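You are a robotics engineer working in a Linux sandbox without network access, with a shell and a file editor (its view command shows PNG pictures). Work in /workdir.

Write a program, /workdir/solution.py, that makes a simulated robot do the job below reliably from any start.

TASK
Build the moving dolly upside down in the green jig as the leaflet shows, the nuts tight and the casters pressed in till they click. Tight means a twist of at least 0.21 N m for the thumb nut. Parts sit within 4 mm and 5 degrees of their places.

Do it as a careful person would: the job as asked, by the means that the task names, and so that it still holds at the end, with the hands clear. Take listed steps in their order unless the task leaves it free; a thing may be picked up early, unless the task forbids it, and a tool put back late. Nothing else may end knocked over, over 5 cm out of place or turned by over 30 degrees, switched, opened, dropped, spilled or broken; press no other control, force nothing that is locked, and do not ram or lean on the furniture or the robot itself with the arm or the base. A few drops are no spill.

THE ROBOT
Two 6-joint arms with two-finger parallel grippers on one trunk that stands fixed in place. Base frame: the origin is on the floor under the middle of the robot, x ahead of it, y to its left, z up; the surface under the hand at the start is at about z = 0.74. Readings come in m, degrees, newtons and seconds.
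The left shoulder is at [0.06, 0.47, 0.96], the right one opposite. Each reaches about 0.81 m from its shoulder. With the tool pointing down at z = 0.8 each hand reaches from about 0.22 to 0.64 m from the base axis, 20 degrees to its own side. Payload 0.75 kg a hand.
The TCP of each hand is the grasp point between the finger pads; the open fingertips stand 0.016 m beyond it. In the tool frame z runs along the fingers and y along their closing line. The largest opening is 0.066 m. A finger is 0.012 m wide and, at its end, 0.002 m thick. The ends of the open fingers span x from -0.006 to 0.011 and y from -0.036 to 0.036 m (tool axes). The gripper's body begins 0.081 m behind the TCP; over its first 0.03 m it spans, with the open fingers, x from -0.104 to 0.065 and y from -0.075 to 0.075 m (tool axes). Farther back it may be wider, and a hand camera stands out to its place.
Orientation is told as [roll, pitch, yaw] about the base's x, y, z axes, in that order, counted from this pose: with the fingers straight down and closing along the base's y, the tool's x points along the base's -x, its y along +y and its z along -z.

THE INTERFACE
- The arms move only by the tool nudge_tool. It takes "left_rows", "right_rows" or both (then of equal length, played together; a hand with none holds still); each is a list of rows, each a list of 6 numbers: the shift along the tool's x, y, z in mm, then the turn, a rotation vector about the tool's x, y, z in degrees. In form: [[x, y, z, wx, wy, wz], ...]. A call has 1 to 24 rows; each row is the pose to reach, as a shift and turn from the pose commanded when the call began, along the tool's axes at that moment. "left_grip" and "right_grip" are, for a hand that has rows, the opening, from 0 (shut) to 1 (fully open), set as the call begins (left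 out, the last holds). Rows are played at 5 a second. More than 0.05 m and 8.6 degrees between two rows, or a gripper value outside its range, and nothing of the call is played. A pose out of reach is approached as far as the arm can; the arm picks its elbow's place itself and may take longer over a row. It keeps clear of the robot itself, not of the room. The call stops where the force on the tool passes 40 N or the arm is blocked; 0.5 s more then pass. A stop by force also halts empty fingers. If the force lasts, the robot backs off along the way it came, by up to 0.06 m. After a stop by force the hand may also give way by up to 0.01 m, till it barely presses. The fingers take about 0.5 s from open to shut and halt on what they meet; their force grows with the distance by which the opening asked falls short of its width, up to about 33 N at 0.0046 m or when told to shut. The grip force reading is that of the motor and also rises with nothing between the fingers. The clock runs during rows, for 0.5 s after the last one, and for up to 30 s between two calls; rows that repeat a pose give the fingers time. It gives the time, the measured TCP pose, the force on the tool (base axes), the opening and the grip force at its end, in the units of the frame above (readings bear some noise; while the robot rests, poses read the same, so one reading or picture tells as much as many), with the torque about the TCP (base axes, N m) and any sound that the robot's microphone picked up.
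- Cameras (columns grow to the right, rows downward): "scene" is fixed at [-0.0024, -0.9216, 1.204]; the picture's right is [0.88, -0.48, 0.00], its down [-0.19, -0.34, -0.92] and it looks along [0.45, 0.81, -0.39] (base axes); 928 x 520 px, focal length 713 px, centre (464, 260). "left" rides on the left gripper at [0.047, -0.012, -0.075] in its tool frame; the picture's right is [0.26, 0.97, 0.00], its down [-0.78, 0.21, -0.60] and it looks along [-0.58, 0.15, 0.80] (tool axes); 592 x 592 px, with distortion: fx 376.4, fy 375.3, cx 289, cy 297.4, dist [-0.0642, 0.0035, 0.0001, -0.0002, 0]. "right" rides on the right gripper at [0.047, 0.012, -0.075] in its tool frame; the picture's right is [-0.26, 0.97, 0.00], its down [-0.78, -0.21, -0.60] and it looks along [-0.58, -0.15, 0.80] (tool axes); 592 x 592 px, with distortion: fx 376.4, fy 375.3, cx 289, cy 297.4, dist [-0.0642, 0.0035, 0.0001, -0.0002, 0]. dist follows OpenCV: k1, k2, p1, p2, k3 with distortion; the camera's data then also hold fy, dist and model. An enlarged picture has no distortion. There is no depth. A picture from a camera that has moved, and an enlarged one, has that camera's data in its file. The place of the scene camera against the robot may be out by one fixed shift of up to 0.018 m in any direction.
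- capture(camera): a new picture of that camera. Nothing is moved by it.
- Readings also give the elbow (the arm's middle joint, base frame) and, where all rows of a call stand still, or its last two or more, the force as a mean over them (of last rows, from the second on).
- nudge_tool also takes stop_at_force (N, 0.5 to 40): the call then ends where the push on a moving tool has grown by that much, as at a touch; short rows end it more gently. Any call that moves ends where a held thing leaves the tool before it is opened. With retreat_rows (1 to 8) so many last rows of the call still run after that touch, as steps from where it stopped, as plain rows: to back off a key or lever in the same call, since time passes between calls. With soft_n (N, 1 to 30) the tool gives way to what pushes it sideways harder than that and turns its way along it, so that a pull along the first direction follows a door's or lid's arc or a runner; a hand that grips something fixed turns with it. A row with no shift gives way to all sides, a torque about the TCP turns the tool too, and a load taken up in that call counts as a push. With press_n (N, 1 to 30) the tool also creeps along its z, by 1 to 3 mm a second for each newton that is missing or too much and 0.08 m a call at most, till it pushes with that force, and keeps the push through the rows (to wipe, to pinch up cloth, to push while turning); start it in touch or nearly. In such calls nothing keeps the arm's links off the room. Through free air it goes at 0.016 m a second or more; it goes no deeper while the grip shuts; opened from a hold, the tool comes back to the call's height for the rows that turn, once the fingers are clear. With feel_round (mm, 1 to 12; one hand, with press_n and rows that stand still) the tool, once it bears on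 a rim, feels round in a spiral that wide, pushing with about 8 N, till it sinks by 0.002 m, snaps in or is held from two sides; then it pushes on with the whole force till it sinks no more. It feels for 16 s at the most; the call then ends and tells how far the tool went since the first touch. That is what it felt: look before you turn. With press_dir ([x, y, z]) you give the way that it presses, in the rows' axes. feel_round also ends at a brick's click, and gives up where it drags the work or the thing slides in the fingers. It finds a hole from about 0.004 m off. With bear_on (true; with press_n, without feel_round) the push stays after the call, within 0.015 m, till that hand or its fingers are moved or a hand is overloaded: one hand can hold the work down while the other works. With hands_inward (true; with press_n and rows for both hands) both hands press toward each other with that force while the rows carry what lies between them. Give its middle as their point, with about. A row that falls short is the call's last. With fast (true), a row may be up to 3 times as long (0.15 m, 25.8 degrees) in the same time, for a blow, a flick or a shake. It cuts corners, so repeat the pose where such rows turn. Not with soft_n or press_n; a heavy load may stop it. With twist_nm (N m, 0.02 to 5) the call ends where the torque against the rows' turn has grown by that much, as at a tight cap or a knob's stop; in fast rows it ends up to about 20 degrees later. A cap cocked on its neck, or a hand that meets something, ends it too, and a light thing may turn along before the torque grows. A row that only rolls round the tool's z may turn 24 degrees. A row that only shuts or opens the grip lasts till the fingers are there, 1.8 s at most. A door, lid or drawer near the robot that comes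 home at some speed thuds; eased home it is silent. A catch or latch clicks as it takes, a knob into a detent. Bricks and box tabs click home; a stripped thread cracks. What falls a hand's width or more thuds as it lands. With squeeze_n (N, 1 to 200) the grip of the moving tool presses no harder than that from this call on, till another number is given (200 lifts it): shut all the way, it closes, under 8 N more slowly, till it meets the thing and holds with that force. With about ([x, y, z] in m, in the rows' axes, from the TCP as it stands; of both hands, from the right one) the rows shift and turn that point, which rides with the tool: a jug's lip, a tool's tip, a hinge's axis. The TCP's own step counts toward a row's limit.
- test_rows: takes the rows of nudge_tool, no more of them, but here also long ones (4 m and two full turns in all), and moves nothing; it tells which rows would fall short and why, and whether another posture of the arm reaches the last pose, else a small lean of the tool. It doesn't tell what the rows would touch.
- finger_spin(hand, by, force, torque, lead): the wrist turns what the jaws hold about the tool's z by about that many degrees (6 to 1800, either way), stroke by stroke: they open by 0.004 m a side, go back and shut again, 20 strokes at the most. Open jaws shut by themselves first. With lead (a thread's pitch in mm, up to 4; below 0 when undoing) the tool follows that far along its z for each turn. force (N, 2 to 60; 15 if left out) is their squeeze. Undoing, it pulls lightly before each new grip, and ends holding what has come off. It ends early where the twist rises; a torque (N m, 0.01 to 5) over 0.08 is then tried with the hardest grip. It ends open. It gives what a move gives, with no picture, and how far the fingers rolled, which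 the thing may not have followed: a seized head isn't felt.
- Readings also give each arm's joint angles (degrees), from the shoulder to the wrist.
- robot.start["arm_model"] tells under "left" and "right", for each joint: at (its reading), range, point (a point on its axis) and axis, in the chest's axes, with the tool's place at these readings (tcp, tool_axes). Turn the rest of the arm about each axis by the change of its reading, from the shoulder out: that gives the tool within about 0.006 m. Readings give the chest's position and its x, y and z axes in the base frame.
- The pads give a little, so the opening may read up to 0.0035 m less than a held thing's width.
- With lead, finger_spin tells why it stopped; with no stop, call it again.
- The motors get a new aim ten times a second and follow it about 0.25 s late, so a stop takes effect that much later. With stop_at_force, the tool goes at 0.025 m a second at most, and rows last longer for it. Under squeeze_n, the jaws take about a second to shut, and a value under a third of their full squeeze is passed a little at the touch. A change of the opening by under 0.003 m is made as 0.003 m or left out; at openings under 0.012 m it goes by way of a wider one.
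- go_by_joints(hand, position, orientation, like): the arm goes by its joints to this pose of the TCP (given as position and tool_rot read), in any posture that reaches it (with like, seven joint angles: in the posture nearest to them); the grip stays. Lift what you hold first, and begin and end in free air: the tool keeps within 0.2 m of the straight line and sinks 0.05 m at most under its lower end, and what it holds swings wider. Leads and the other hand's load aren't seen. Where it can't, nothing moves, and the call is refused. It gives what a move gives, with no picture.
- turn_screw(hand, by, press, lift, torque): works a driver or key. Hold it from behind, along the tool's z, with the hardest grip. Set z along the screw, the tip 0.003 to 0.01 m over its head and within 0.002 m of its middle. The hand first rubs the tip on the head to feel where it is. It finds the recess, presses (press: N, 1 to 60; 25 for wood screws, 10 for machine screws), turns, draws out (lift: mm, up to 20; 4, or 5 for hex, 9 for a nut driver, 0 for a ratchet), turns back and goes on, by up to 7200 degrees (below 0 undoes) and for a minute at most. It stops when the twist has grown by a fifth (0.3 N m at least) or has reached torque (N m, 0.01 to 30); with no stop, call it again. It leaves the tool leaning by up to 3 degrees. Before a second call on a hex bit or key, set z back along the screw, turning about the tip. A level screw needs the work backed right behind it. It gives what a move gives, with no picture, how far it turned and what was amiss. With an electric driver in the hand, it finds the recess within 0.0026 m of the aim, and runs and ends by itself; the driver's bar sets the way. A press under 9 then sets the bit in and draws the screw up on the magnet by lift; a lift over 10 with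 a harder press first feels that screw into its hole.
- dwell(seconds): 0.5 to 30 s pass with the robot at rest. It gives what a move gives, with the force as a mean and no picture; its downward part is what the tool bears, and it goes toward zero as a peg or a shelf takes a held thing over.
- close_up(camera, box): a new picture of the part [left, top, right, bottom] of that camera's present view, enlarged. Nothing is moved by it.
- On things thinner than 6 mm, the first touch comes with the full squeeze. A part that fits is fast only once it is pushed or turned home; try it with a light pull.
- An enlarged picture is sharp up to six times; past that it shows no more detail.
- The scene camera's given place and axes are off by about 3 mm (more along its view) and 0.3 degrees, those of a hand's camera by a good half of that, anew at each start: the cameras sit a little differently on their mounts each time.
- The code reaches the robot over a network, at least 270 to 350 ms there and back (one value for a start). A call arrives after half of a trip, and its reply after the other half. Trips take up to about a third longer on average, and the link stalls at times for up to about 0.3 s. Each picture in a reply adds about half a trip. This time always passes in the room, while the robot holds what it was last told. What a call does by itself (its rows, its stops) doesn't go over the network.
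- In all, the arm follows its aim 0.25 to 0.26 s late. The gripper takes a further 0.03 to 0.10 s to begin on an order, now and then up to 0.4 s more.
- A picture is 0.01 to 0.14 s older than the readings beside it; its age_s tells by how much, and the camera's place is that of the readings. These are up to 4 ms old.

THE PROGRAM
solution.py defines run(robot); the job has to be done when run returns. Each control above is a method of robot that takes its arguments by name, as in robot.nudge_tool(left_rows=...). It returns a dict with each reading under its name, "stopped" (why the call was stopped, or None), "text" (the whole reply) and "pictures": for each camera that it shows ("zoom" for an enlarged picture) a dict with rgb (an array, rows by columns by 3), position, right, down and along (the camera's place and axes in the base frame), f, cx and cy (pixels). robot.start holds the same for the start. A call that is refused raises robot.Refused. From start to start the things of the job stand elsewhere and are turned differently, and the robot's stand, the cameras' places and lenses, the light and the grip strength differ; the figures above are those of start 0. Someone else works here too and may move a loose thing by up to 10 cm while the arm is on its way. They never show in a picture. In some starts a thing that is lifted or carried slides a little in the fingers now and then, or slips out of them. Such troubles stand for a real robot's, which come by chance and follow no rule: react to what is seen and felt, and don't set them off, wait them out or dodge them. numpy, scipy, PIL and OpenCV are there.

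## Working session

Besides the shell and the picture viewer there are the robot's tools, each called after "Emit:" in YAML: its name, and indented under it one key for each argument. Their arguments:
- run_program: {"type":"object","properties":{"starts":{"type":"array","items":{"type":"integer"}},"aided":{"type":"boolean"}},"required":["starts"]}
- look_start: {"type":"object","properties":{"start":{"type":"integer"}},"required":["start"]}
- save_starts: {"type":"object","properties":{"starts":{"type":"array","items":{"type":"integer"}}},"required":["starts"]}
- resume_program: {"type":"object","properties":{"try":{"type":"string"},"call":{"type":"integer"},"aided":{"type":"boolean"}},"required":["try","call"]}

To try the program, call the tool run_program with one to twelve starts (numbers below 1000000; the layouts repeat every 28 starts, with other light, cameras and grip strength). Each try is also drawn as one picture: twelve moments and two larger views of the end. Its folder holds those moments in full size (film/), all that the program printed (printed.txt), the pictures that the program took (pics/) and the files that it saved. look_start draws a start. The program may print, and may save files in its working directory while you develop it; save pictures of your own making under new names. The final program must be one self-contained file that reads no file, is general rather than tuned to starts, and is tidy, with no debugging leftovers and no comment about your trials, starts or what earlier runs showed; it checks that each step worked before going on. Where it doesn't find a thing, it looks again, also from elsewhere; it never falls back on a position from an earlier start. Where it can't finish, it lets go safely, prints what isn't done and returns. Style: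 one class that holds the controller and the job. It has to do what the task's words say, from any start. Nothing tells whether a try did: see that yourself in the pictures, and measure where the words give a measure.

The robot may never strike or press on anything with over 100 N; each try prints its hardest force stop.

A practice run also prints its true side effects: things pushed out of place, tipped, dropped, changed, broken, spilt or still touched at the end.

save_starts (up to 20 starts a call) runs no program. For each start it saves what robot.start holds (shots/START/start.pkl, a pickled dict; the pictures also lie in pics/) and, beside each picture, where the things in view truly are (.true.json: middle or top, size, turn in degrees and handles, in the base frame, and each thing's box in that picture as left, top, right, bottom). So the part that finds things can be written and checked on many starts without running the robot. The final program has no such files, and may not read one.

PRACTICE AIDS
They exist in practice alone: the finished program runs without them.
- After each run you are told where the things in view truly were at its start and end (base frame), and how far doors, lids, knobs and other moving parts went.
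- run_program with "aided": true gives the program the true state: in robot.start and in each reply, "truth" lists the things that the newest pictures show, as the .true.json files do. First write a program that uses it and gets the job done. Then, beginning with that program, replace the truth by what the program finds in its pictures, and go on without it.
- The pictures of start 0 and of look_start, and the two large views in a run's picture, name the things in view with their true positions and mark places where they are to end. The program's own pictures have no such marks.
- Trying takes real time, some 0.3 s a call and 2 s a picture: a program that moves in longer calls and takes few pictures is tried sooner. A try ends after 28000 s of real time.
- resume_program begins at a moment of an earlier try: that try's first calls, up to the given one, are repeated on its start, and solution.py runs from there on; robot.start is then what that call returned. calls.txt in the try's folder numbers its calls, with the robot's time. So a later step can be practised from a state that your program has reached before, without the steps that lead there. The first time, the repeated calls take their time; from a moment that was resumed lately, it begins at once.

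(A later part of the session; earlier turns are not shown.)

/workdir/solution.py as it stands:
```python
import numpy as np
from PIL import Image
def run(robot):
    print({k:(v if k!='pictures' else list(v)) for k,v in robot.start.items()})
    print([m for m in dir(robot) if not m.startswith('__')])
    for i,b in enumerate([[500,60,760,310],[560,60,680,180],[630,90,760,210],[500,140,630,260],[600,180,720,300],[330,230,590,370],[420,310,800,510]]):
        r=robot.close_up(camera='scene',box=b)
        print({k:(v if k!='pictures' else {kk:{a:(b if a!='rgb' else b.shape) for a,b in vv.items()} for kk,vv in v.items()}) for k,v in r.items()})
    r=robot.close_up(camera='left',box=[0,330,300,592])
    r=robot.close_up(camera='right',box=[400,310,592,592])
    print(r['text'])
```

View /workdir/m1.png

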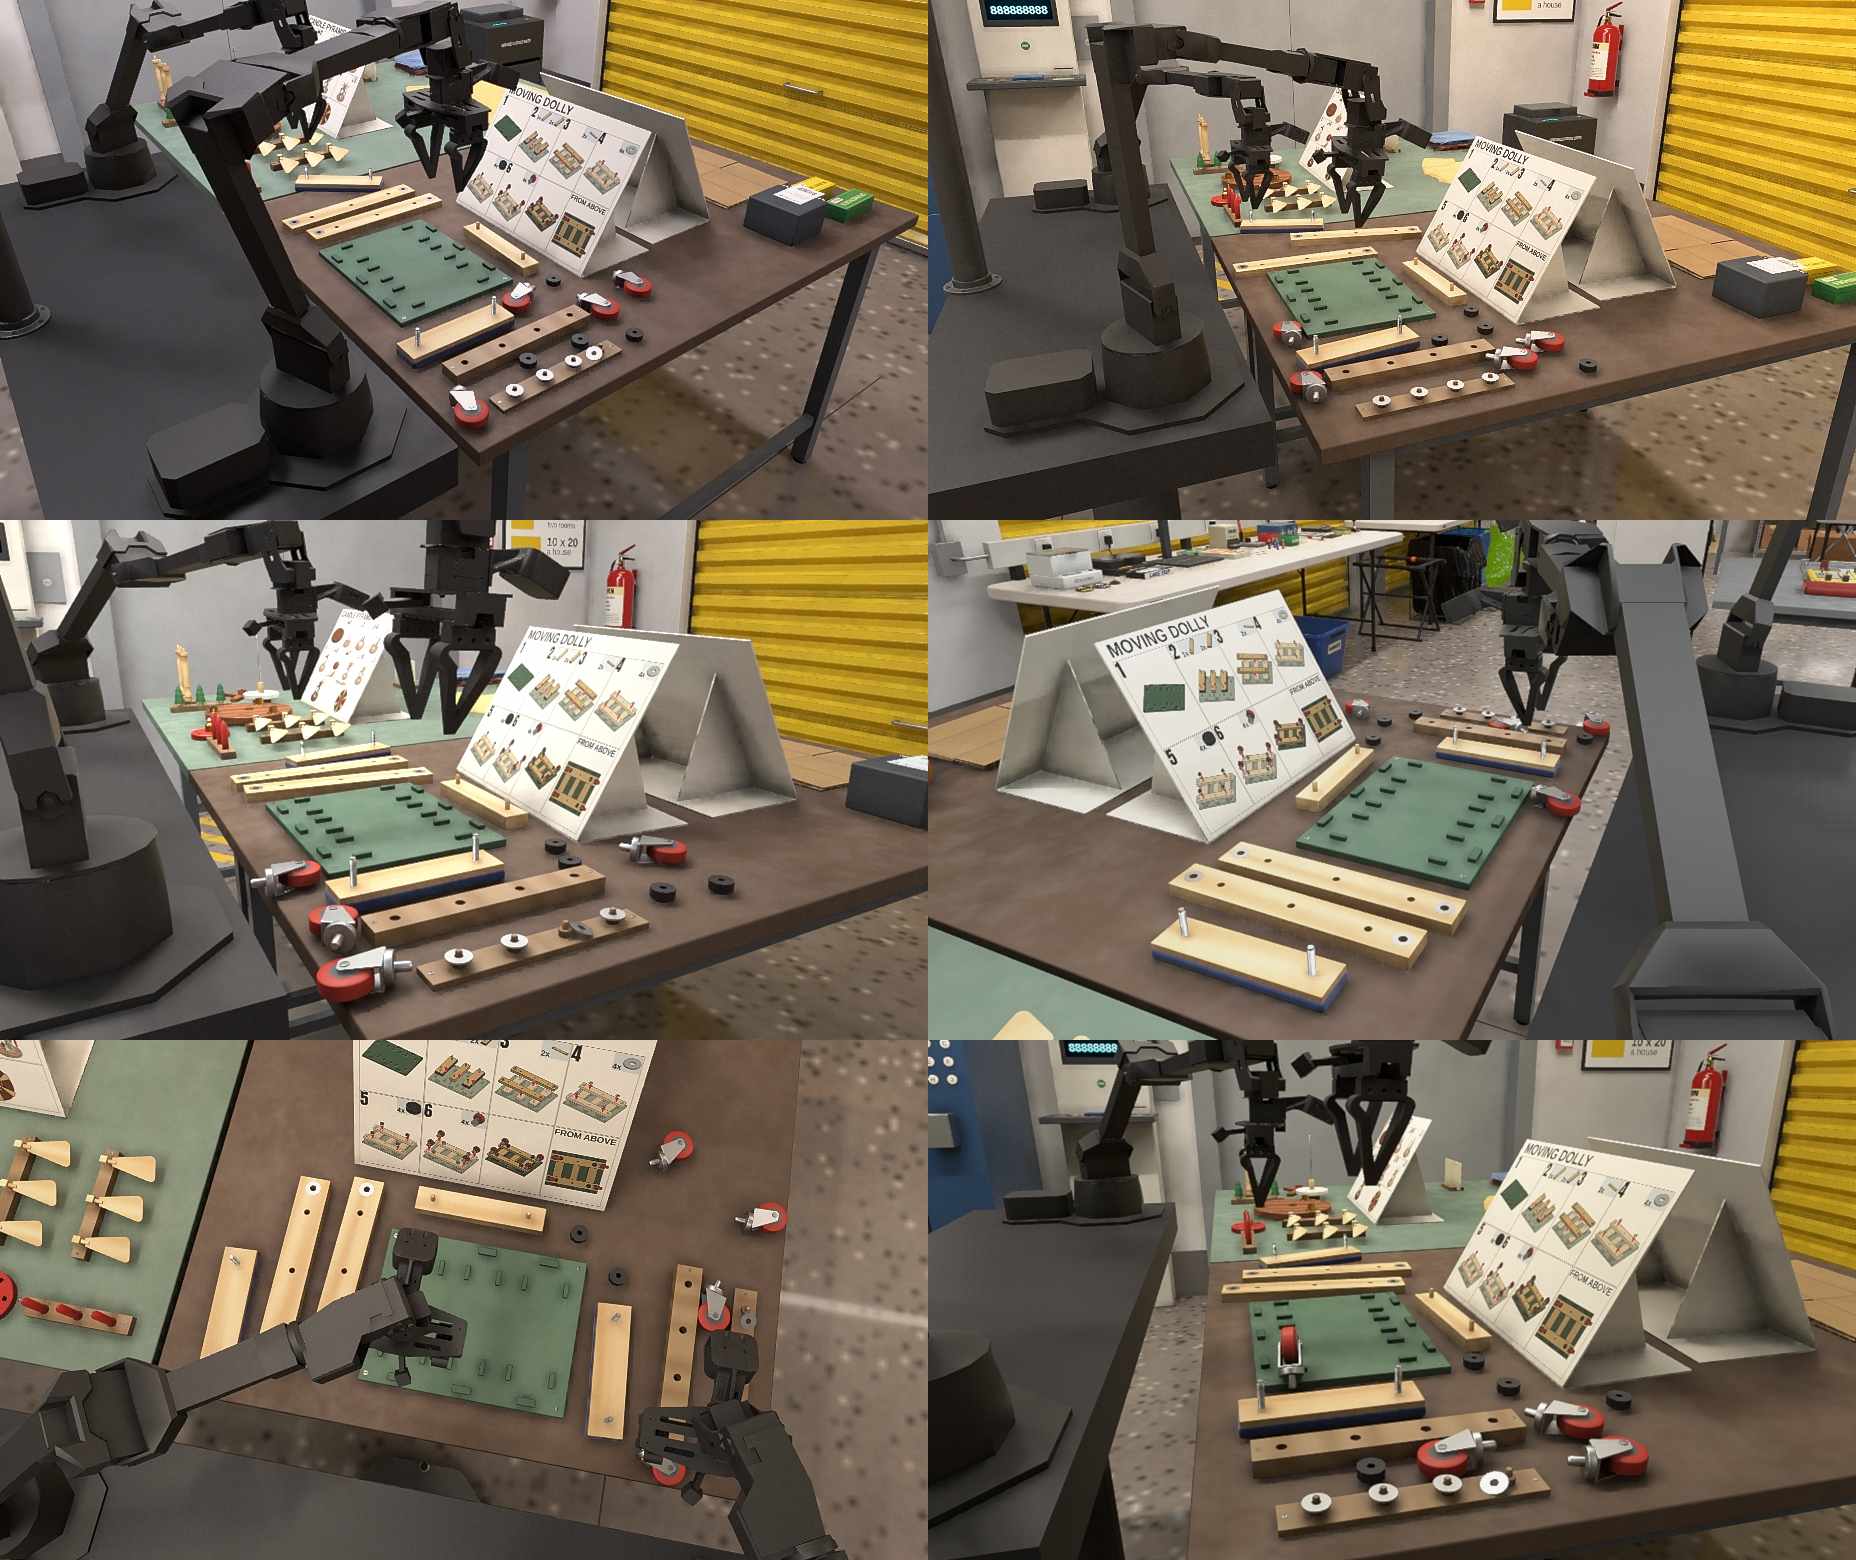

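View /workdir/m2.png

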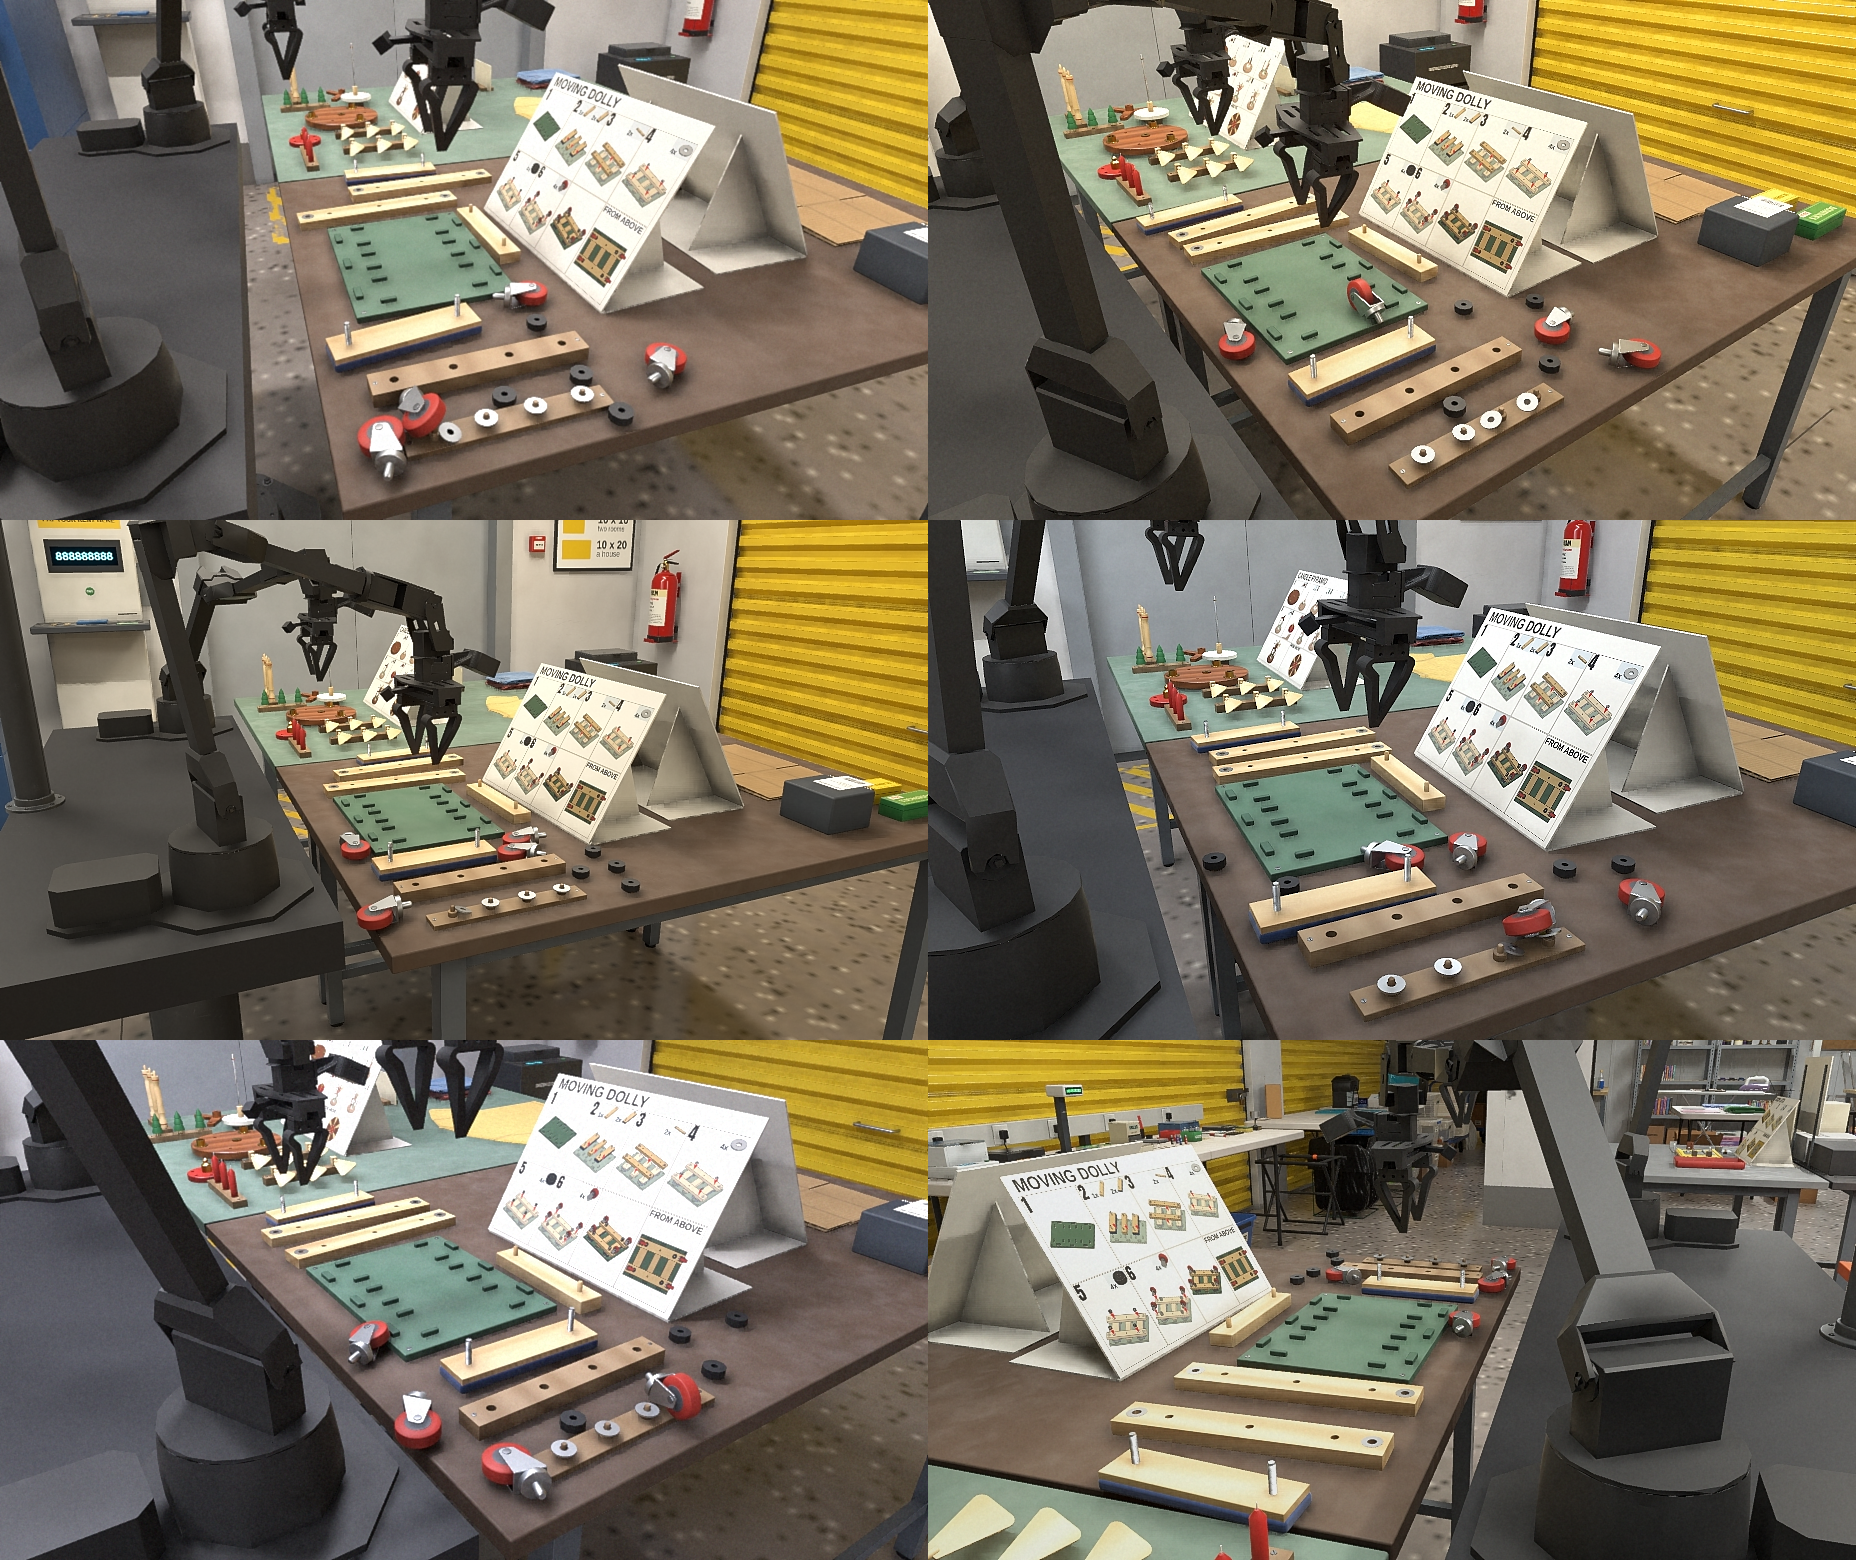

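```bash
cd /workdir; python3 - <<'E'
import json,pickle,numpy as np
for s in range(14):
    d=pickle.load(open(f'shots/{s}/start.pkl','rb'))
    T={}
    for c in ['scene','left','right']:
        for t in json.load(open(f'shots/{s}/pics/000_{c}.true.json'))['things']:
            T[(t['name'],tuple(t['centre']))]=t
    print('start',s,'L',d['left_position'],'R',d['right_position'],'chest',d['chest position'],d['chest axes'][0],'sh',d['arm_model']['left']['point'][1],'cam',d['pictures']['scene']['position'],d['pictures']['scene']['f'],d['pictures']['scene']['rgb'].shape,d['pictures']['left']['rgb'].shape,d['pictures']['left']['f'])
    for n in ['middle slat','carpeted rail','long board','washer','thumb nut','caster']:
        print('   ',n,' | '.join('%d %d %d y%d t%d'%(*[round(1000*x) for x in t['centre']],t['yaw'],t['tilt']) for k,t in T.items() if k[0]==n and not (n=='washer' and t['tilt']==0 and t['centre'][2]==0.757 and s>1)))
    print('   ',set(k[0] for k in T)-set(['middle slat','carpeted rail','long board','washer','thumb nut','caster']))
E
```

```text
start 0 L [0.3467, 0.0655, 1.0128] R [0.3944, -0.2986, 1.0215] chest [0.0001, 0.0001, 0.96] [1.0, -0.0002, 0.0] sh [0.06, 0.47, 0.0] cam [-0.0024 -0.9216  1.204 ] 712.9 (520, 928, 3) (592, 592, 3) 376.4
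    middle slat 624 -60 759 y1 t0
    carpeted rail 405 -306 767 y-90 t0 | 486 363 767 y132 t0
    long board 455 131 749 y-2 t0 | 465 214 749 y1 t0
    washer 377 -494 753 y-87 t20 | 420 -493 757 y-90 t0 | 480 -493 757 y-90 t0 | 540 -493 757 y-90 t0
    thumb nut 280 -166 747 y-126 t0 | 717 -346 747 y-111 t0 | 267 -259 747 y3 t0 | 642 -360 747 y75 t0
    caster 276 -386 755 y-15 t93 | 407 -217 771 y116 t52 | 602 -494 755 y164 t93
    set()
start 1 L [0.289, 0.0091, 1.0456] R [0.3133, -0.3846, 1.0798] chest [-0.0001, 0.0001, 0.9598] [1.0, -0.0002, 0.0] sh [0.06, 0.47, 0.0] cam [-0.1925 -1.1143  1.465 ] 714.3 (520, 928, 3) (592, 592, 3) 376.4
    middle slat 625 -126 759 y-3 t0
    carpeted rail 379 -320 767 y-90 t0 | 514 360 767 y51 t0
    long board 495 145 749 y1 t0 | 473 223 749 y2 t0
    washer 360 -493 757 y-90 t0 | 420 -493 757 y-90 t0 | 480 -493 757 y-90 t0 | 524 -495 753 y-90 t21
    thumb nut 630 -283 747 y-17 t0 | 429 -443 747 y120 t0 | 620 -494 747 y113 t0 | 533 -454 747 y163 t0
    caster 545 -293 755 y-92 t93 | 284 -465 755 y-34 t93 | 622 -389 755 y-4 t93
    set()
start 2 L [0.2871, -0.0202, 0.9494] R [0.3746, -0.3452, 1.0017] chest [-0.0, -0.0001, 0.9601] [1.0, -0.0002, 0.0] sh [0.06, 0.47, 0.0] cam [ 0.0315 -1.3313  1.3255] 714.3 (520, 928, 3) (592, 592, 3) 376.4
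    middle slat 628 -96 759 y-177 t0
    carpeted rail 387 -320 767 y-83 t0 | 430 383 767 y-108 t0
    long board 419 115 749 y179 t0 | 581 245 749 y-11 t0
    washer 
    thumb nut 625 -325 747 y60 t0 | 636 -251 747 y-74 t0 | 529 -336 747 y64 t0 | 713 -507 747 y-4 t0
    caster 292 -237 755 y155 t93 | 278 -423 755 y162 t93 | 594 -447 755 y49 t93
    set()
start 3 L [0.3521, -0.0085, 0.9494] R [0.3528, -0.4686, 0.9841] chest [-0.0, 0.0, 0.96] [1.0, -0.0002, 0.0] sh [0.06, 0.47, 0.0] cam [ 0.0823 -1.01    1.0994] 714.3 (520, 928, 3) (592, 592, 3) 376.4
    middle slat 621 -78 759 y0 t0
    carpeted rail 405 -306 767 y-90 t0 | 525 321 767 y-81 t0
    long board 464 135 749 y-7 t0 | 460 225 749 y0 t0
    washer 497 -496 753 y-91 t20
    thumb nut 711 -480 747 y-73 t0 | 615 -287 747 y118 t0 | 594 -346 747 y-89 t0 | 637 -464 747 y82 t0
    caster 281 -390 755 y147 t93 | 286 -475 755 y-119 t93 | 698 -367 755 y39 t93
    set()
start 4 L [0.2848, -0.0383, 0.9487] R [0.3287, -0.3625, 1.0201] chest [-0.0001, -0.0001, 0.96] [1.0, -0.0002, 0.0] sh [0.06, 0.47, 0.0] cam [0.1042 0.7788 1.2474] 700.1 (520, 928, 3) (592, 592, 3) 376.4
    middle slat 616 -121 759 y3 t0
    carpeted rail 405 -309 767 y91 t0 | 484 315 767 y-89 t0
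    long board 469 149 749 y0 t0 | 489 220 749 y179 t0
    washer 
    thumb nut 619 -452 747 y24 t0 | 636 -294 747 y115 t0 | 284 -460 747 y101 t0 | 658 -388 747 y179 t0
    caster 288 -180 755 y-130 t93 | 285 -544 753 y177 t90 | 410 -440 755 y52 t93
    set()
start 5 L [0.3521, -0.0031, 0.9496] R [0.2828, -0.3513, 1.0109] chest [0.0001, 0.0001, 0.9602] [1.0, -0.0002, 0.0] sh [0.06, 0.47, 0.0] cam [ 0.2058 -0.1125  1.8556] 714.3 (520, 928, 3) (592, 592, 3) 376.4
    middle slat 626 -53 759 y0 t0
    carpeted rail 406 -295 767 y-86 t0 | 385 303 767 y93 t0
    long board 483 140 749 y-2 t0 | 469 221 749 y0 t0
    washer 436 -494 753 y-88 t21 | 522 -498 753 y-86 t19
    thumb nut 557 -289 747 y-9 t0 | 617 -218 747 y-33 t0 | 326 -530 747 y-125 t0 | 298 -451 747 y177 t0
    caster 288 -375 755 y-49 t93 | 547 -439 755 y-108 t93 | 689 -492 755 y-3 t93
    set()
start 6 L [0.3512, -0.0102, 0.9492] R [0.428, -0.3896, 1.0352] chest [-0.0, -0.0002, 0.9599] [1.0, -0.0002, 0.0] sh [0.06, 0.47, 0.0] cam [ 0.3077 -0.9776  1.1195] 654.7 (520, 928, 3) (592, 592, 3) 376.4
    middle slat 622 -71 759 y5 t0
    carpeted rail 401 -314 767 y-90 t0 | 456 333 767 y-75 t0
    long board 438 137 749 y-5 t0 | 475 228 749 y-3 t0
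    washer 524 -497 753 y-85 t21
    thumb nut 732 -370 747 y28 t0 | 605 -226 747 y179 t0 | 419 -444 747 y129 t0 | 620 -306 747 y-50 t0
    caster 363 -225 771 y78 t37 | 637 -488 755 y75 t93 | 516 -440 755 y-98 t93
    set()
start 7 L [0.287, 0.0357, 1.0573] R [0.4098, -0.3655, 1.0527] chest [0.0, 0.0, 0.9601] [1.0, -0.0002, 0.0] sh [0.06, 0.47, 0.0] cam [ 0.2364 -0.9545  1.2297] 591.7 (520, 928, 3) (592, 592, 3) 376.4
    middle slat 596 -33 759 y2 t0
    carpeted rail 375 -302 767 y-83 t0 | 500 340 767 y87 t0
    long board 433 144 749 y3 t0 | 551 252 749 y2 t0
    washer 376 -497 753 y-97 t21
    thumb nut 561 -454 747 y-36 t0 | 455 -460 747 y100 t0 | 570 -529 747 y174 t0 | 559 -330 747 y60 t0
    caster 306 -507 756 y158 t89 | 554 -262 755 y69 t93 | 351 -450 760 y-141 t62
    set()
start 8 L [0.3517, 0.0333, 1.0217] R [0.3548, -0.2931, 0.9934] chest [0.0, -0.0001, 0.9599] [1.0, -0.0002, 0.0] sh [0.06, 0.47, 0.0] cam [ 0.0215 -0.9076  1.299 ] 647.8 (520, 928, 3) (592, 592, 3) 376.4
    middle slat 624 -57 759 y4 t0
    carpeted rail 405 -306 767 y-90 t0 | 392 322 767 y-88 t0
    long board 482 142 749 y-3 t0 | 480 233 749 y5 t0
    washer 464 -492 753 y-85 t22 | 523 -494 753 y-93 t21
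    thumb nut 714 -327 747 y53 t0 | 610 -275 747 y38 t0 | 609 -453 747 y157 t0 | 447 -445 747 y-102 t0
    caster 287 -143 755 y-43 t93 | 475 -215 771 y98 t52 | 702 -502 755 y38 t93
    set()
start 9 L [0.2888, 0.0084, 1.0339] R [0.3549, -0.407, 0.9765] chest [-0.0001, 0.0001, 0.96] [1.0, -0.0002, 0.0] sh [0.06, 0.47, 0.0] cam [ 0.011  -1.3456  1.2538] 714.3 (520, 928, 3) (592, 592, 3) 376.4
    middle slat 627 -81 759 y3 t0
    carpeted rail 404 -305 767 y-90 t0 | 548 332 767 y-86 t0
    long board 476 130 749 y-1 t0 | 523 241 749 y4 t0
    washer 377 -490 753 y-95 t20
    thumb nut 607 -439 747 y-56 t0 | 672 -375 747 y-3 t0 | 674 -444 747 y75 t0 | 653 -512 747 y-46 t0
    caster 288 -190 755 y-20 t93 | 280 -452 755 y-97 t93 | 594 -286 755 y-109 t93
    set()
start 10 L [0.2863, 0.0381, 1.0788] R [0.4064, -0.3245, 0.977] chest [0.0001, -0.0, 0.9599] [1.0, -0.0002, 0.0] sh [0.06, 0.47, 0.0] cam [ 0.1404 -0.9504  1.1669] 672.8 (520, 928, 3) (592, 592, 3) 376.4
    middle slat 610 -28 759 y-2 t0
    carpeted rail 378 -335 767 y89 t0 | 434 318 767 y95 t0
    long board 493 133 749 y1 t0 | 505 227 749 y-176 t0
    washer 496 -491 753 y-95 t21 | 540 -492 760 y-41 t30
    thumb nut 732 -398 747 y-110 t0 | 331 -269 747 y61 t0 | 657 -375 747 y142 t0 | 266 -170 747 y-174 t0
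    caster 561 -298 755 y120 t93 | 462 -258 755 y28 t94 | 676 -490 755 y117 t93
    set()
start 11 L [0.2868, -0.0191, 0.9496] R [0.2856, -0.3724, 1.0813] chest [0.0001, -0.0, 0.9599] [1.0, -0.0002, 0.0] sh [0.06, 0.47, 0.0] cam [-0.0459 -0.9151  1.2294] 714.3 (520, 928, 3) (592, 592, 3) 376.4
    middle slat 612 -160 759 y-1 t0
    carpeted rail 444 -314 767 y-92 t0 | 454 323 767 y94 t0
    long board 476 144 749 y4 t0 | 474 242 749 y0 t0
    washer 
    thumb nut 618 -472 747 y153 t0 | 651 -391 747 y51 t0 | 405 -456 747 y147 t0 | 749 -405 747 y-6 t0
    caster 269 -352 755 y-52 t93 | 304 -503 755 y161 t93 | 516 -484 765 y-101 t99
    set()
start 12 L [0.3517, 0.0041, 0.95] R [0.3542, -0.3899, 1.0525] chest [-0.0, 0.0, 0.96] [1.0, -0.0002, 0.0] sh [0.06, 0.47, 0.0] cam [0.0978 0.9112 1.15  ] 714.3 (520, 928, 3) (592, 592, 3) 376.4
    middle slat 627 -82 759 y0 t0
    carpeted rail 405 -306 767 y-90 t0 | 447 378 767 y-94 t0
    long board 453 141 749 y2 t0 | 455 265 749 y2 t0
    washer 
    thumb nut 640 -367 747 y55 t0 | 650 -310 747 y-115 t0 | 656 -515 747 y115 t0 | 621 -454 747 y-65 t0
    caster 289 -132 755 y-16 t93 | 274 -388 755 y133 t93 | 555 -342 755 y42 t93
    set()
start 13 L [0.2874, -0.0192, 0.9886] R [0.3293, -0.3394, 1.0691] chest [0.0001, -0.0, 0.9601] [1.0, -0.0002, 0.0] sh [0.06, 0.47, 0.0] cam [ 0.039  -0.8885  1.0711] 691.1 (520, 928, 3) (592, 592, 3) 376.4
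    middle slat 617 -112 759 y1 t0
    carpeted rail 403 -299 767 y-92 t0 | 436 310 767 y-83 t0
    long board 448 128 749 y0 t0 | 502 223 749 y-2 t0
    washer 462 -493 753 y-96 t19
    thumb nut 618 -457 747 y-90 t0 | 579 -282 747 y-76 t0 | 378 -453 747 y60 t0 | 684 -336 747 y-66 t0
    caster 299 -137 755 y-37 t93 | 561 -355 755 y75 t93 | 256 -454 755 y18 t93
    set()
```

```bash
mkdir -p /workdir/dev; cd /workdir; cat > dev/base0.py <<'E'
import numpy as np, pickle, time
from scipy.spatial.transform import Rotation as Rot
R0=np.diag([-1.,1,-1])
def rpy(r,p,y): return Rot.from_euler('xyz',[r,p,y],degrees=True).as_matrix()@R0
class B:
    def __init__(s,robot):
        s.r=robot; s.last=robot.start; s.log=[]; s.n=0
        s.cmd={h:s.read(h) for h in ('left','right')}
    def call(s,name,**k):
        t=time.time()
        r=getattr(s.r,name)(**k); s.n+=1
        if 'left_position' in r: s.last=r
        s.log.append((s.n,name,k,{a:b for a,b in r.items() if a!='pictures'},{c:{a:b for a,b in p.items() if a!='rgb'} for c,p in r.get('pictures',{}).items()},time.time()-t))
        return r
    def read(s,h): return np.array(s.last[h+'_position']),rpy(*s.last[h+'_tool_rot'])
    def goto(s,h,p,R,grip=None,step=0.04,**k):
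        while True:
            p0,Rc=s.cmd[h]
            d=Rc.T@(np.array(p)-p0); w=Rot.from_matrix(Rc.T@R).as_rotvec(degrees=True)
            n=int(max(1,np.ceil(np.linalg.norm(d)/step),np.ceil(np.linalg.norm(w)/8)))
            m=min(n,24)
            rows=[list(d*1000*i/n)+list(w*i/n) for i in range(1,m+1)]
            kk={h+'_rows':[[float(x) for x in r] for r in rows]}
            if grip is not None: kk[h+'_grip']=grip
            r=s.call('nudge_tool',**kk,**k)
            s.cmd[h]=(p0+Rc@d*m/n,Rc@Rot.from_rotvec(w*m/n,degrees=True).as_matrix())
            if m==n or r['stopped']: return r
    def err(s,h):
        p,R=s.read(h); pc,Rc=s.cmd[h]
        return np.round((p-pc)*1000,1),np.round(Rot.from_matrix(R@Rc.T).as_rotvec(degrees=True),1)
    def save(s): pickle.dump(s.log,open('log.pkl','wb'))
E
cat dev/base0.py > solution.py; cat >> solution.py <<'E'
def run(robot):
    import os
    print(os.getcwd(),os.listdir('.'),os.path.exists('/workdir/dev/base0.py'),os.cpu_count())
    b=B(robot)
    r=b.goto('left',[0.35,0.3,1.0],rpy(0,0,0))
    print(r['text'],list(r),list(r['pictures']),b.err('left'))
    for p,o in [([0.40,-0.1,0.98],(0,30,0)),([0.42,-0.1,0.98],(0,20,0)),([0.38,-0.1,0.92],(0,0,0)),([0.43,-0.2,0.92],(0,0,90)),([0.43,-0.15,0.98],(-25,0,90)),([0.43,-0.05,0.92],(0,0,-90)),([0.43,-0.3,0.92],(0,0,-90)),([0.36,-0.42,0.92],(0,10,0)),([0.5,-0.42,0.92],(0,0,0))]:
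        r=b.goto('right',p,rpy(*o))
        print(p,o,r['t'],r['stopped'],b.err('right'),r['right_ft_force'],r['right_joint angles'],list(r['pictures']))
        r=b.call('capture',camera='right')
    print(r['text'])
    print([round(l[-1],2) for l in b.log])
    b.save()
E
```

```text
(no output)
```

Emit:
run_program:
  starts: [1]

```text
start 1: the program ran to its end; ended at 30 s after 19 calls; force stops 0; side effects: none; picture: runs/003_start1/film.png
truly, at the start (base frame, m): middle slat middle [0.625, -0.126, 0.759], turned -3.0 degrees; carpeted rail middle [0.379, -0.32, 0.767], turned -90.0 degrees; long board middle [0.495, 0.145, 0.749], turned 1.0 degrees; carpeted rail middle [0.514, 0.36, 0.767], turned 51.0 degrees; long board middle [0.473, 0.223, 0.749], turned 2.0 degrees; washer middle [0.36, -0.493, 0.757], turned -90.0 degrees; washer middle [0.42, -0.493, 0.757], turned -90.0 degrees; washer middle [0.48, -0.493, 0.757], turned -90.0 degrees; washer middle [0.524, -0.495, 0.753], turned -90.0 degrees; thumb nut middle [0.63, -0.283, 0.747], turned -17.0 degrees; caster middle [0.545, -0.293, 0.755], turned -92.0 degrees; thumb nut middle [0.429, -0.443, 0.747], turned 120.0 degrees; caster middle [0.284, -0.465, 0.755], turned -34.0 degrees; thumb nut middle [0.62, -0.494, 0.747], turned 113.0 degrees; caster middle [0.622, -0.389, 0.755], turned -4.0 degrees; thumb nut middle [0.533, -0.454, 0.747], turned 163.0 degrees
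truly, at the end (base frame, m): middle slat middle [0.625, -0.126, 0.759], turned -3.0 degrees; carpeted rail middle [0.379, -0.32, 0.767], turned -90.0 degrees; long board middle [0.495, 0.145, 0.749], turned 1.0 degrees; carpeted rail middle [0.514, 0.36, 0.767], turned 51.0 degrees; long board middle [0.473, 0.223, 0.749], turned 2.0 degrees; washer middle [0.36, -0.493, 0.757], turned -90.0 degrees; washer middle [0.42, -0.493, 0.757], turned -90.0 degrees; washer middle [0.48, -0.493, 0.757], turned -90.0 degrees; washer middle [0.524, -0.495, 0.753], turned -90.0 degrees; thumb nut middle [0.63, -0.283, 0.747], turned -17.0 degrees; caster middle [0.545, -0.293, 0.755], turned -92.0 degrees; thumb nut middle [0.429, -0.443, 0.747], turned 120.0 degrees; caster middle [0.284, -0.465, 0.755], turned -34.0 degrees; thumb nut middle [0.62, -0.494, 0.747], turned 113.0 degrees; caster middle [0.622, -0.389, 0.755], turned -4.0 degrees; thumb nut middle [0.533, -0.454, 0.747], turned 163.0 degrees
t_elbow: [0.0989, 0.4481, 1.2629]
right_position: [0.3134, -0.3843, 1.0798]
right_tool_rot: [-0.2, 1.0, 0.0]
right_ft_force: [0.1, 1.0, 0.1]
right_ft_torque: [-0.09, 0.09, -0.05]
right_width: 0.066
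right_gripper_force: 0.1
right_joint angles: [18.6, -16.6, 0.0, 103.7, 0.2, 93.9, 18.6]
right_elbow: [0.0329, -0.479, 1.264]
left joints allow a turn about the tool's z of: [200.0, -140.0]
chest position: [-0.0001, 0.0001, 0.9598]
chest axes: [[1.0, 0.0, 0.0], [0.0, 1.0, 0.0], [0.0, 0.0, 1.0]] ['stopped', 'text', 't', 'left_position', 'left_tool_rot', 'left_ft_force', 'left_ft_torque', 'left_width', 'left_gripper_force', 'left_joint angles', 'left_elbow', 'right_position', 'right_tool_rot', 'right_ft_force', 'right_ft_torque', 'right_width', 'right_gripper_force', 'right_joint angles', 'right_elbow', "left joints allow a turn about the tool's z of", 'chest position', 'chest axes', 'pictures'] [] (array([ 0.2, -1. , -2.5]), array([-0.5,  0.5,  0.3]))
[0.4, -0.1, 0.98] (0, 30, 0) 4.9 None (array([ 0.7, -5.9,  0.7]), array([-0.6, -0.7, -0.3])) [-13.3, -11.8, -3.6] [39.8, 54.8, 0.0, 21.6, 22.1, 125.1, 49.5] []
[0.42, -0.1, 0.98] (0, 20, 0) 6.6 None (array([ 2. , -6.3, -9.7]), array([-1.3,  0.6, -0.6])) [18.9, 15.9, 3.4] [40.3, 52.0, 0.0, 26.6, 14.0, 117.3, 45.8] []
[0.38, -0.1, 0.92] (0, 0, 0) 8.5 None (array([ 0.4, -6.4, -6.7]), array([-1.3,  0.4,  0.1])) [9.8, 10.9, -1.5] [48.8, 29.5, 0.0, 75.8, -0.5, 76.0, 48.9] []
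[0.43, -0.2, 0.92] (0, 0, 90) 12.2 None (array([-1.4, -5.1, -5.2]), array([-0.8,  0. , -0.2])) [11.3, 8.2, -0.8] [36.0, 23.0, 0.0, 86.1, -0.8, 71.4, -53.6] []
[0.43, -0.15, 0.98] (-25, 0, 90) 14.5 None (array([-0.7, -5.3, -6.3]), array([-1. ,  0.1, -0.2])) [9.1, 9.1, 0.4] [48.1, 15.5, 0.0, 89.6, -22.0, 60.3, -33.5] []
[0.43, -0.05, 0.92] (0, 0, -90) 20.6 None (array([-2.3, -3.9, -3.2]), array([-0.6, -0.6,  0.7])) [4.0, 3.8, 1.4] [48.8, 45.5, 0.0, 46.7, -0.8, 87.8, 138.1] []
[0.43, -0.3, 0.92] (0, 0, -90) 23.3 None (array([ 0.8, -4.3, -3.1]), array([-0.4, -0.1, -0.3])) [10.0, 5.2, -1.5] [24.3, 14.2, 0.0, 99.3, -0.5, 66.6, 114.7] []
[0.36, -0.42, 0.92] (0, 10, 0) 27.0 None (array([-0.5, -2.3, -1.3]), array([ 0.2, -0.3, -0.2])) [9.8, 2.6, -1.9] [8.0, 2.4, 0.0, 115.8, 1.7, 71.5, 7.6] []
[0.5, -0.42, 0.92] (0, 0, 0) 29.0 None (array([-7.1, -3. ,  2.4]), array([ 0.4, -0.3,  0.2])) [-10.7, 0.0, -1.2] [6.0, 18.7, 0.0, 91.3, 0.4, 69.7, 5.6] []
taken
[2.47, 2.3, 1.85, 1.62, 1.61, 1.54, 1.77, 3.06, 2.72, 2.07, 1.72, 5.26, 2.26, 2.07, 1.6, 3.08, 1.97, 1.49, 1.52]
```

```bash
cd /workdir; ls runs runs/003*/ runs/003*/pics; cat runs/003*/printed.txt
```

```text
runs:
002_start0
003_start1

runs/003_start1/:
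calls.txt
film
film.png
log.pkl
pics
printed.txt
solution.py

runs/003_start1/pics:
000_left.json
000_left.png
000_right.json
000_right.png
000_scene.json
000_scene.png
003_right.json
003_right.png
006_right.json
006_right.png
008_right.json
008_right.png
011_right.json
011_right.png
013_right.json
013_right.png
016_right.json
016_right.png
018_right.json
018_right.png
021_right.json
021_right.png
023_right.json
023_right.png
/workdir/runs/003_start1 ['.link', 'solution.py', 'printed.txt', 'pics'] True 2
t: 2.4
left_position: [0.3502, 0.299, 0.9975]
left_tool_rot: [-0.5, 0.5, 0.3]
left_ft_force: [8.1, -5.8, 1.5]
left_ft_torque: [0.06, 0.03, 0.13]
left_width: 0.066
left_gripper_force: 0.0
left_joint angles: [30.1, -2.8, 0.0, 105.4, 0.7, 77.6, 30.2]
left_elbow: [0.0989, 0.4481, 1.2629]
right_position: [0.3134, -0.3843, 1.0798]
right_tool_rot: [-0.2, 1.0, 0.0]
right_ft_force: [0.1, 1.0, 0.1]
right_ft_torque: [-0.09, 0.09, -0.05]
right_width: 0.066
right_gripper_force: 0.1
right_joint angles: [18.6, -16.6, 0.0, 103.7, 0.2, 93.9, 18.6]
right_elbow: [0.0329, -0.479, 1.264]
left joints allow a turn about the tool's z of: [200.0, -140.0]
chest position: [-0.0001, 0.0001, 0.9598]
chest axes: [[1.0, 0.0, 0.0], [0.0, 1.0, 0.0], [0.0, 0.0, 1.0]] ['stopped', 'text', 't', 'left_position', 'left_tool_rot', 'left_ft_force', 'left_ft_torque', 'left_width', 'left_gripper_force', 'left_joint angles', 'left_elbow', 'right_position', 'right_tool_rot', 'right_ft_force', 'right_ft_torque', 'right_width', 'right_gripper_force', 'right_joint angles', 'right_elbow', "left joints allow a turn about the tool's z of", 'chest position', 'chest axes', 'pictures'] [] (array([ 0.2, -1. , -2.5]), array([-0.5,  0.5,  0.3]))
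[0.4, -0.1, 0.98] (0, 30, 0) 4.9 None (array([ 0.7, -5.9,  0.7]), array([-0.6, -0.7, -0.3])) [-13.3, -11.8, -3.6] [39.8, 54.8, 0.0, 21.6, 22.1, 125.1, 49.5] []
[0.42, -0.1, 0.98] (0, 20, 0) 6.6 None (array([ 2. , -6.3, -9.7]), array([-1.3,  0.6, -0.6])) [18.9, 15.9, 3.4] [40.3, 52.0, 0.0, 26.6, 14.0, 117.3, 45.8] []
[0.38, -0.1, 0.92] (0, 0, 0) 8.5 None (array([ 0.4, -6.4, -6.7]), array([-1.3,  0.4,  0.1])) [9.8, 10.9, -1.5] [48.8, 29.5, 0.0, 75.8, -0.5, 76.0, 48.9] []
[0.43, -0.2, 0.92] (0, 0, 90) 12.2 None (array([-1.4, -5.1, -5.2]), array([-0.8,  0. , -0.2])) [11.3, 8.2, -0.8] [36.0, 23.0, 0.0, 86.1, -0.8, 71.4, -53.6] []
[0.43, -0.15, 0.98] (-25, 0, 90) 14.5 None (array([-0.7, -5.3, -6.3]), array([-1. ,  0.1, -0.2])) [9.1, 9.1, 0.4] [48.1, 15.5, 0.0, 89.6, -22.0, 60.3, -33.5] []
[0.43, -0.05, 0.92] (0, 0, -90) 20.6 None (array([-2.3, -3.9, -3.2]), array([-0.6, -0.6,  0.7])) [4.0, 3.8, 1.4] [48.8, 45.5, 0.0, 46.7, -0.8, 87.8, 138.1] []
[0.43, -0.3, 0.92] (0, 0, -90) 23.3 None (array([ 0.8, -4.3, -3.1]), array([-0.4, -0.1, -0.3])) [10.0, 5.2, -1.5] [24.3, 14.2, 0.0, 99.3, -0.5, 66.6, 114.7] []
[0.36, -0.42, 0.92] (0, 10, 0) 27.0 None (array([-0.5, -2.3, -1.3]), array([ 0.2, -0.3, -0.2])) [9.8, 2.6, -1.9] [8.0, 2.4, 0.0, 115.8, 1.7, 71.5, 7.6] []
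[0.5, -0.42, 0.92] (0, 0, 0) 29.0 None (array([-7.1, -3. ,  2.4]), array([ 0.4, -0.3,  0.2])) [-10.7, 0.0, -1.2] [6.0, 18.7, 0.0, 91.3, 0.4, 69.7, 5.6] []
taken
[2.47, 2.3, 1.85, 1.62, 1.61, 1.54, 1.77, 3.06, 2.72, 2.07, 1.72, 5.26, 2.26, 2.07, 1.6, 3.08, 1.97, 1.49, 1.52]
```

```bash
cd /workdir; cat > dev/mont.py <<'E'
import sys,glob
from PIL import Image,ImageDraw
def mont(files,out='m.png',cols=3,scale=1.0,rot=False):
    ims=[Image.open(f).convert('RGB') for f in files]
    w=max(i.width for i in ims); h=max(i.height for i in ims)
    w=int(w*scale);h=int(h*scale)
    W=Image.new('RGB',(w*min(cols,len(ims)),h*((len(ims)+cols-1)//cols)))
    for k,(i,f) in enumerate(zip(ims,files)):
        if rot: i=i.rotate(180)
        i=i.resize((int(i.width*scale),int(i.height*scale)),Image.LANCZOS)
        ImageDraw.Draw(i).text((3,3),f.split('/')[-1][:-4],fill=(255,255,0))
        W.paste(i,(w*(k%cols),h*(k//cols)))
    W.save(out)
if __name__=='__main__':
    mont(sys.argv[3:],cols=int(sys.argv[1]),scale=float(sys.argv[2]))
E
python3 dev/mont.py 3 0.85 $(ls runs/003*/pics/0*_right.png | tail -9)
```

```text
(no output)
```

View /workdir/m.png

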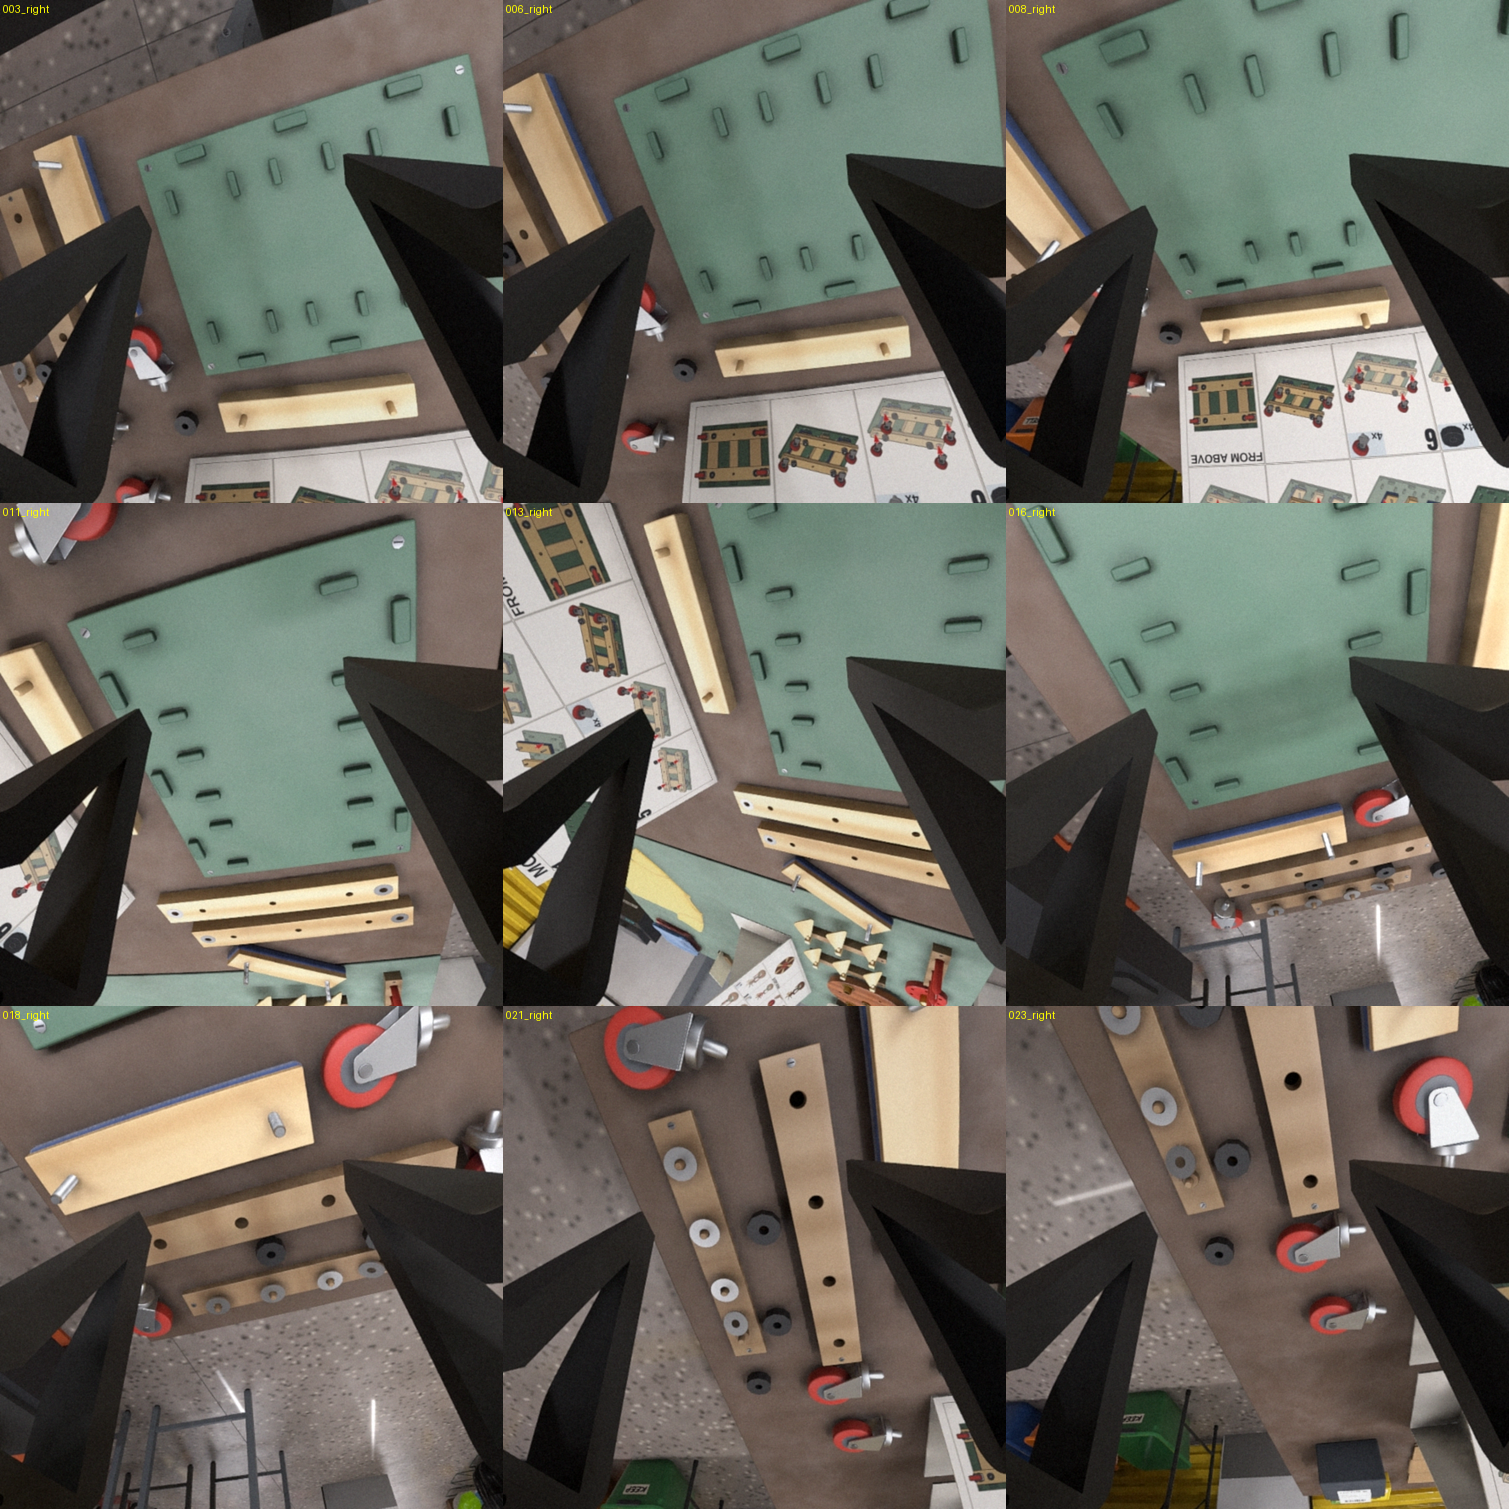

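```bash
cd /workdir; cat > solution.py <<'E'
import sys; sys.path.insert(0,'/workdir/dev')
from base0 import *
def run(robot):
    b=B(robot)
    b.goto('left',[0.25,0.45,1.05],rpy(0,0,0))
    b.goto('right',[0.2,-0.6,1.05],rpy(0,0,0))
    b.call('capture',camera='scene')
    for box in [[340,180,620,390],[350,180,500,290],[470,200,620,310],[350,280,500,390],[470,280,620,390],[190,130,400,330],[280,130,440,220],[260,220,420,310],[400,130,560,210],[570,250,650,410],[640,210,790,320],[640,300,790,420],[460,50,620,170],[630,80,720,140],[720,150,810,210]]:
        b.call('close_up',camera='scene',box=box)
    b.goto('right',[0.58,-0.16,0.95],rpy(0,0,0))
    b.call('capture',camera='right')
    b.save()
E
```

```text
(no output)
```

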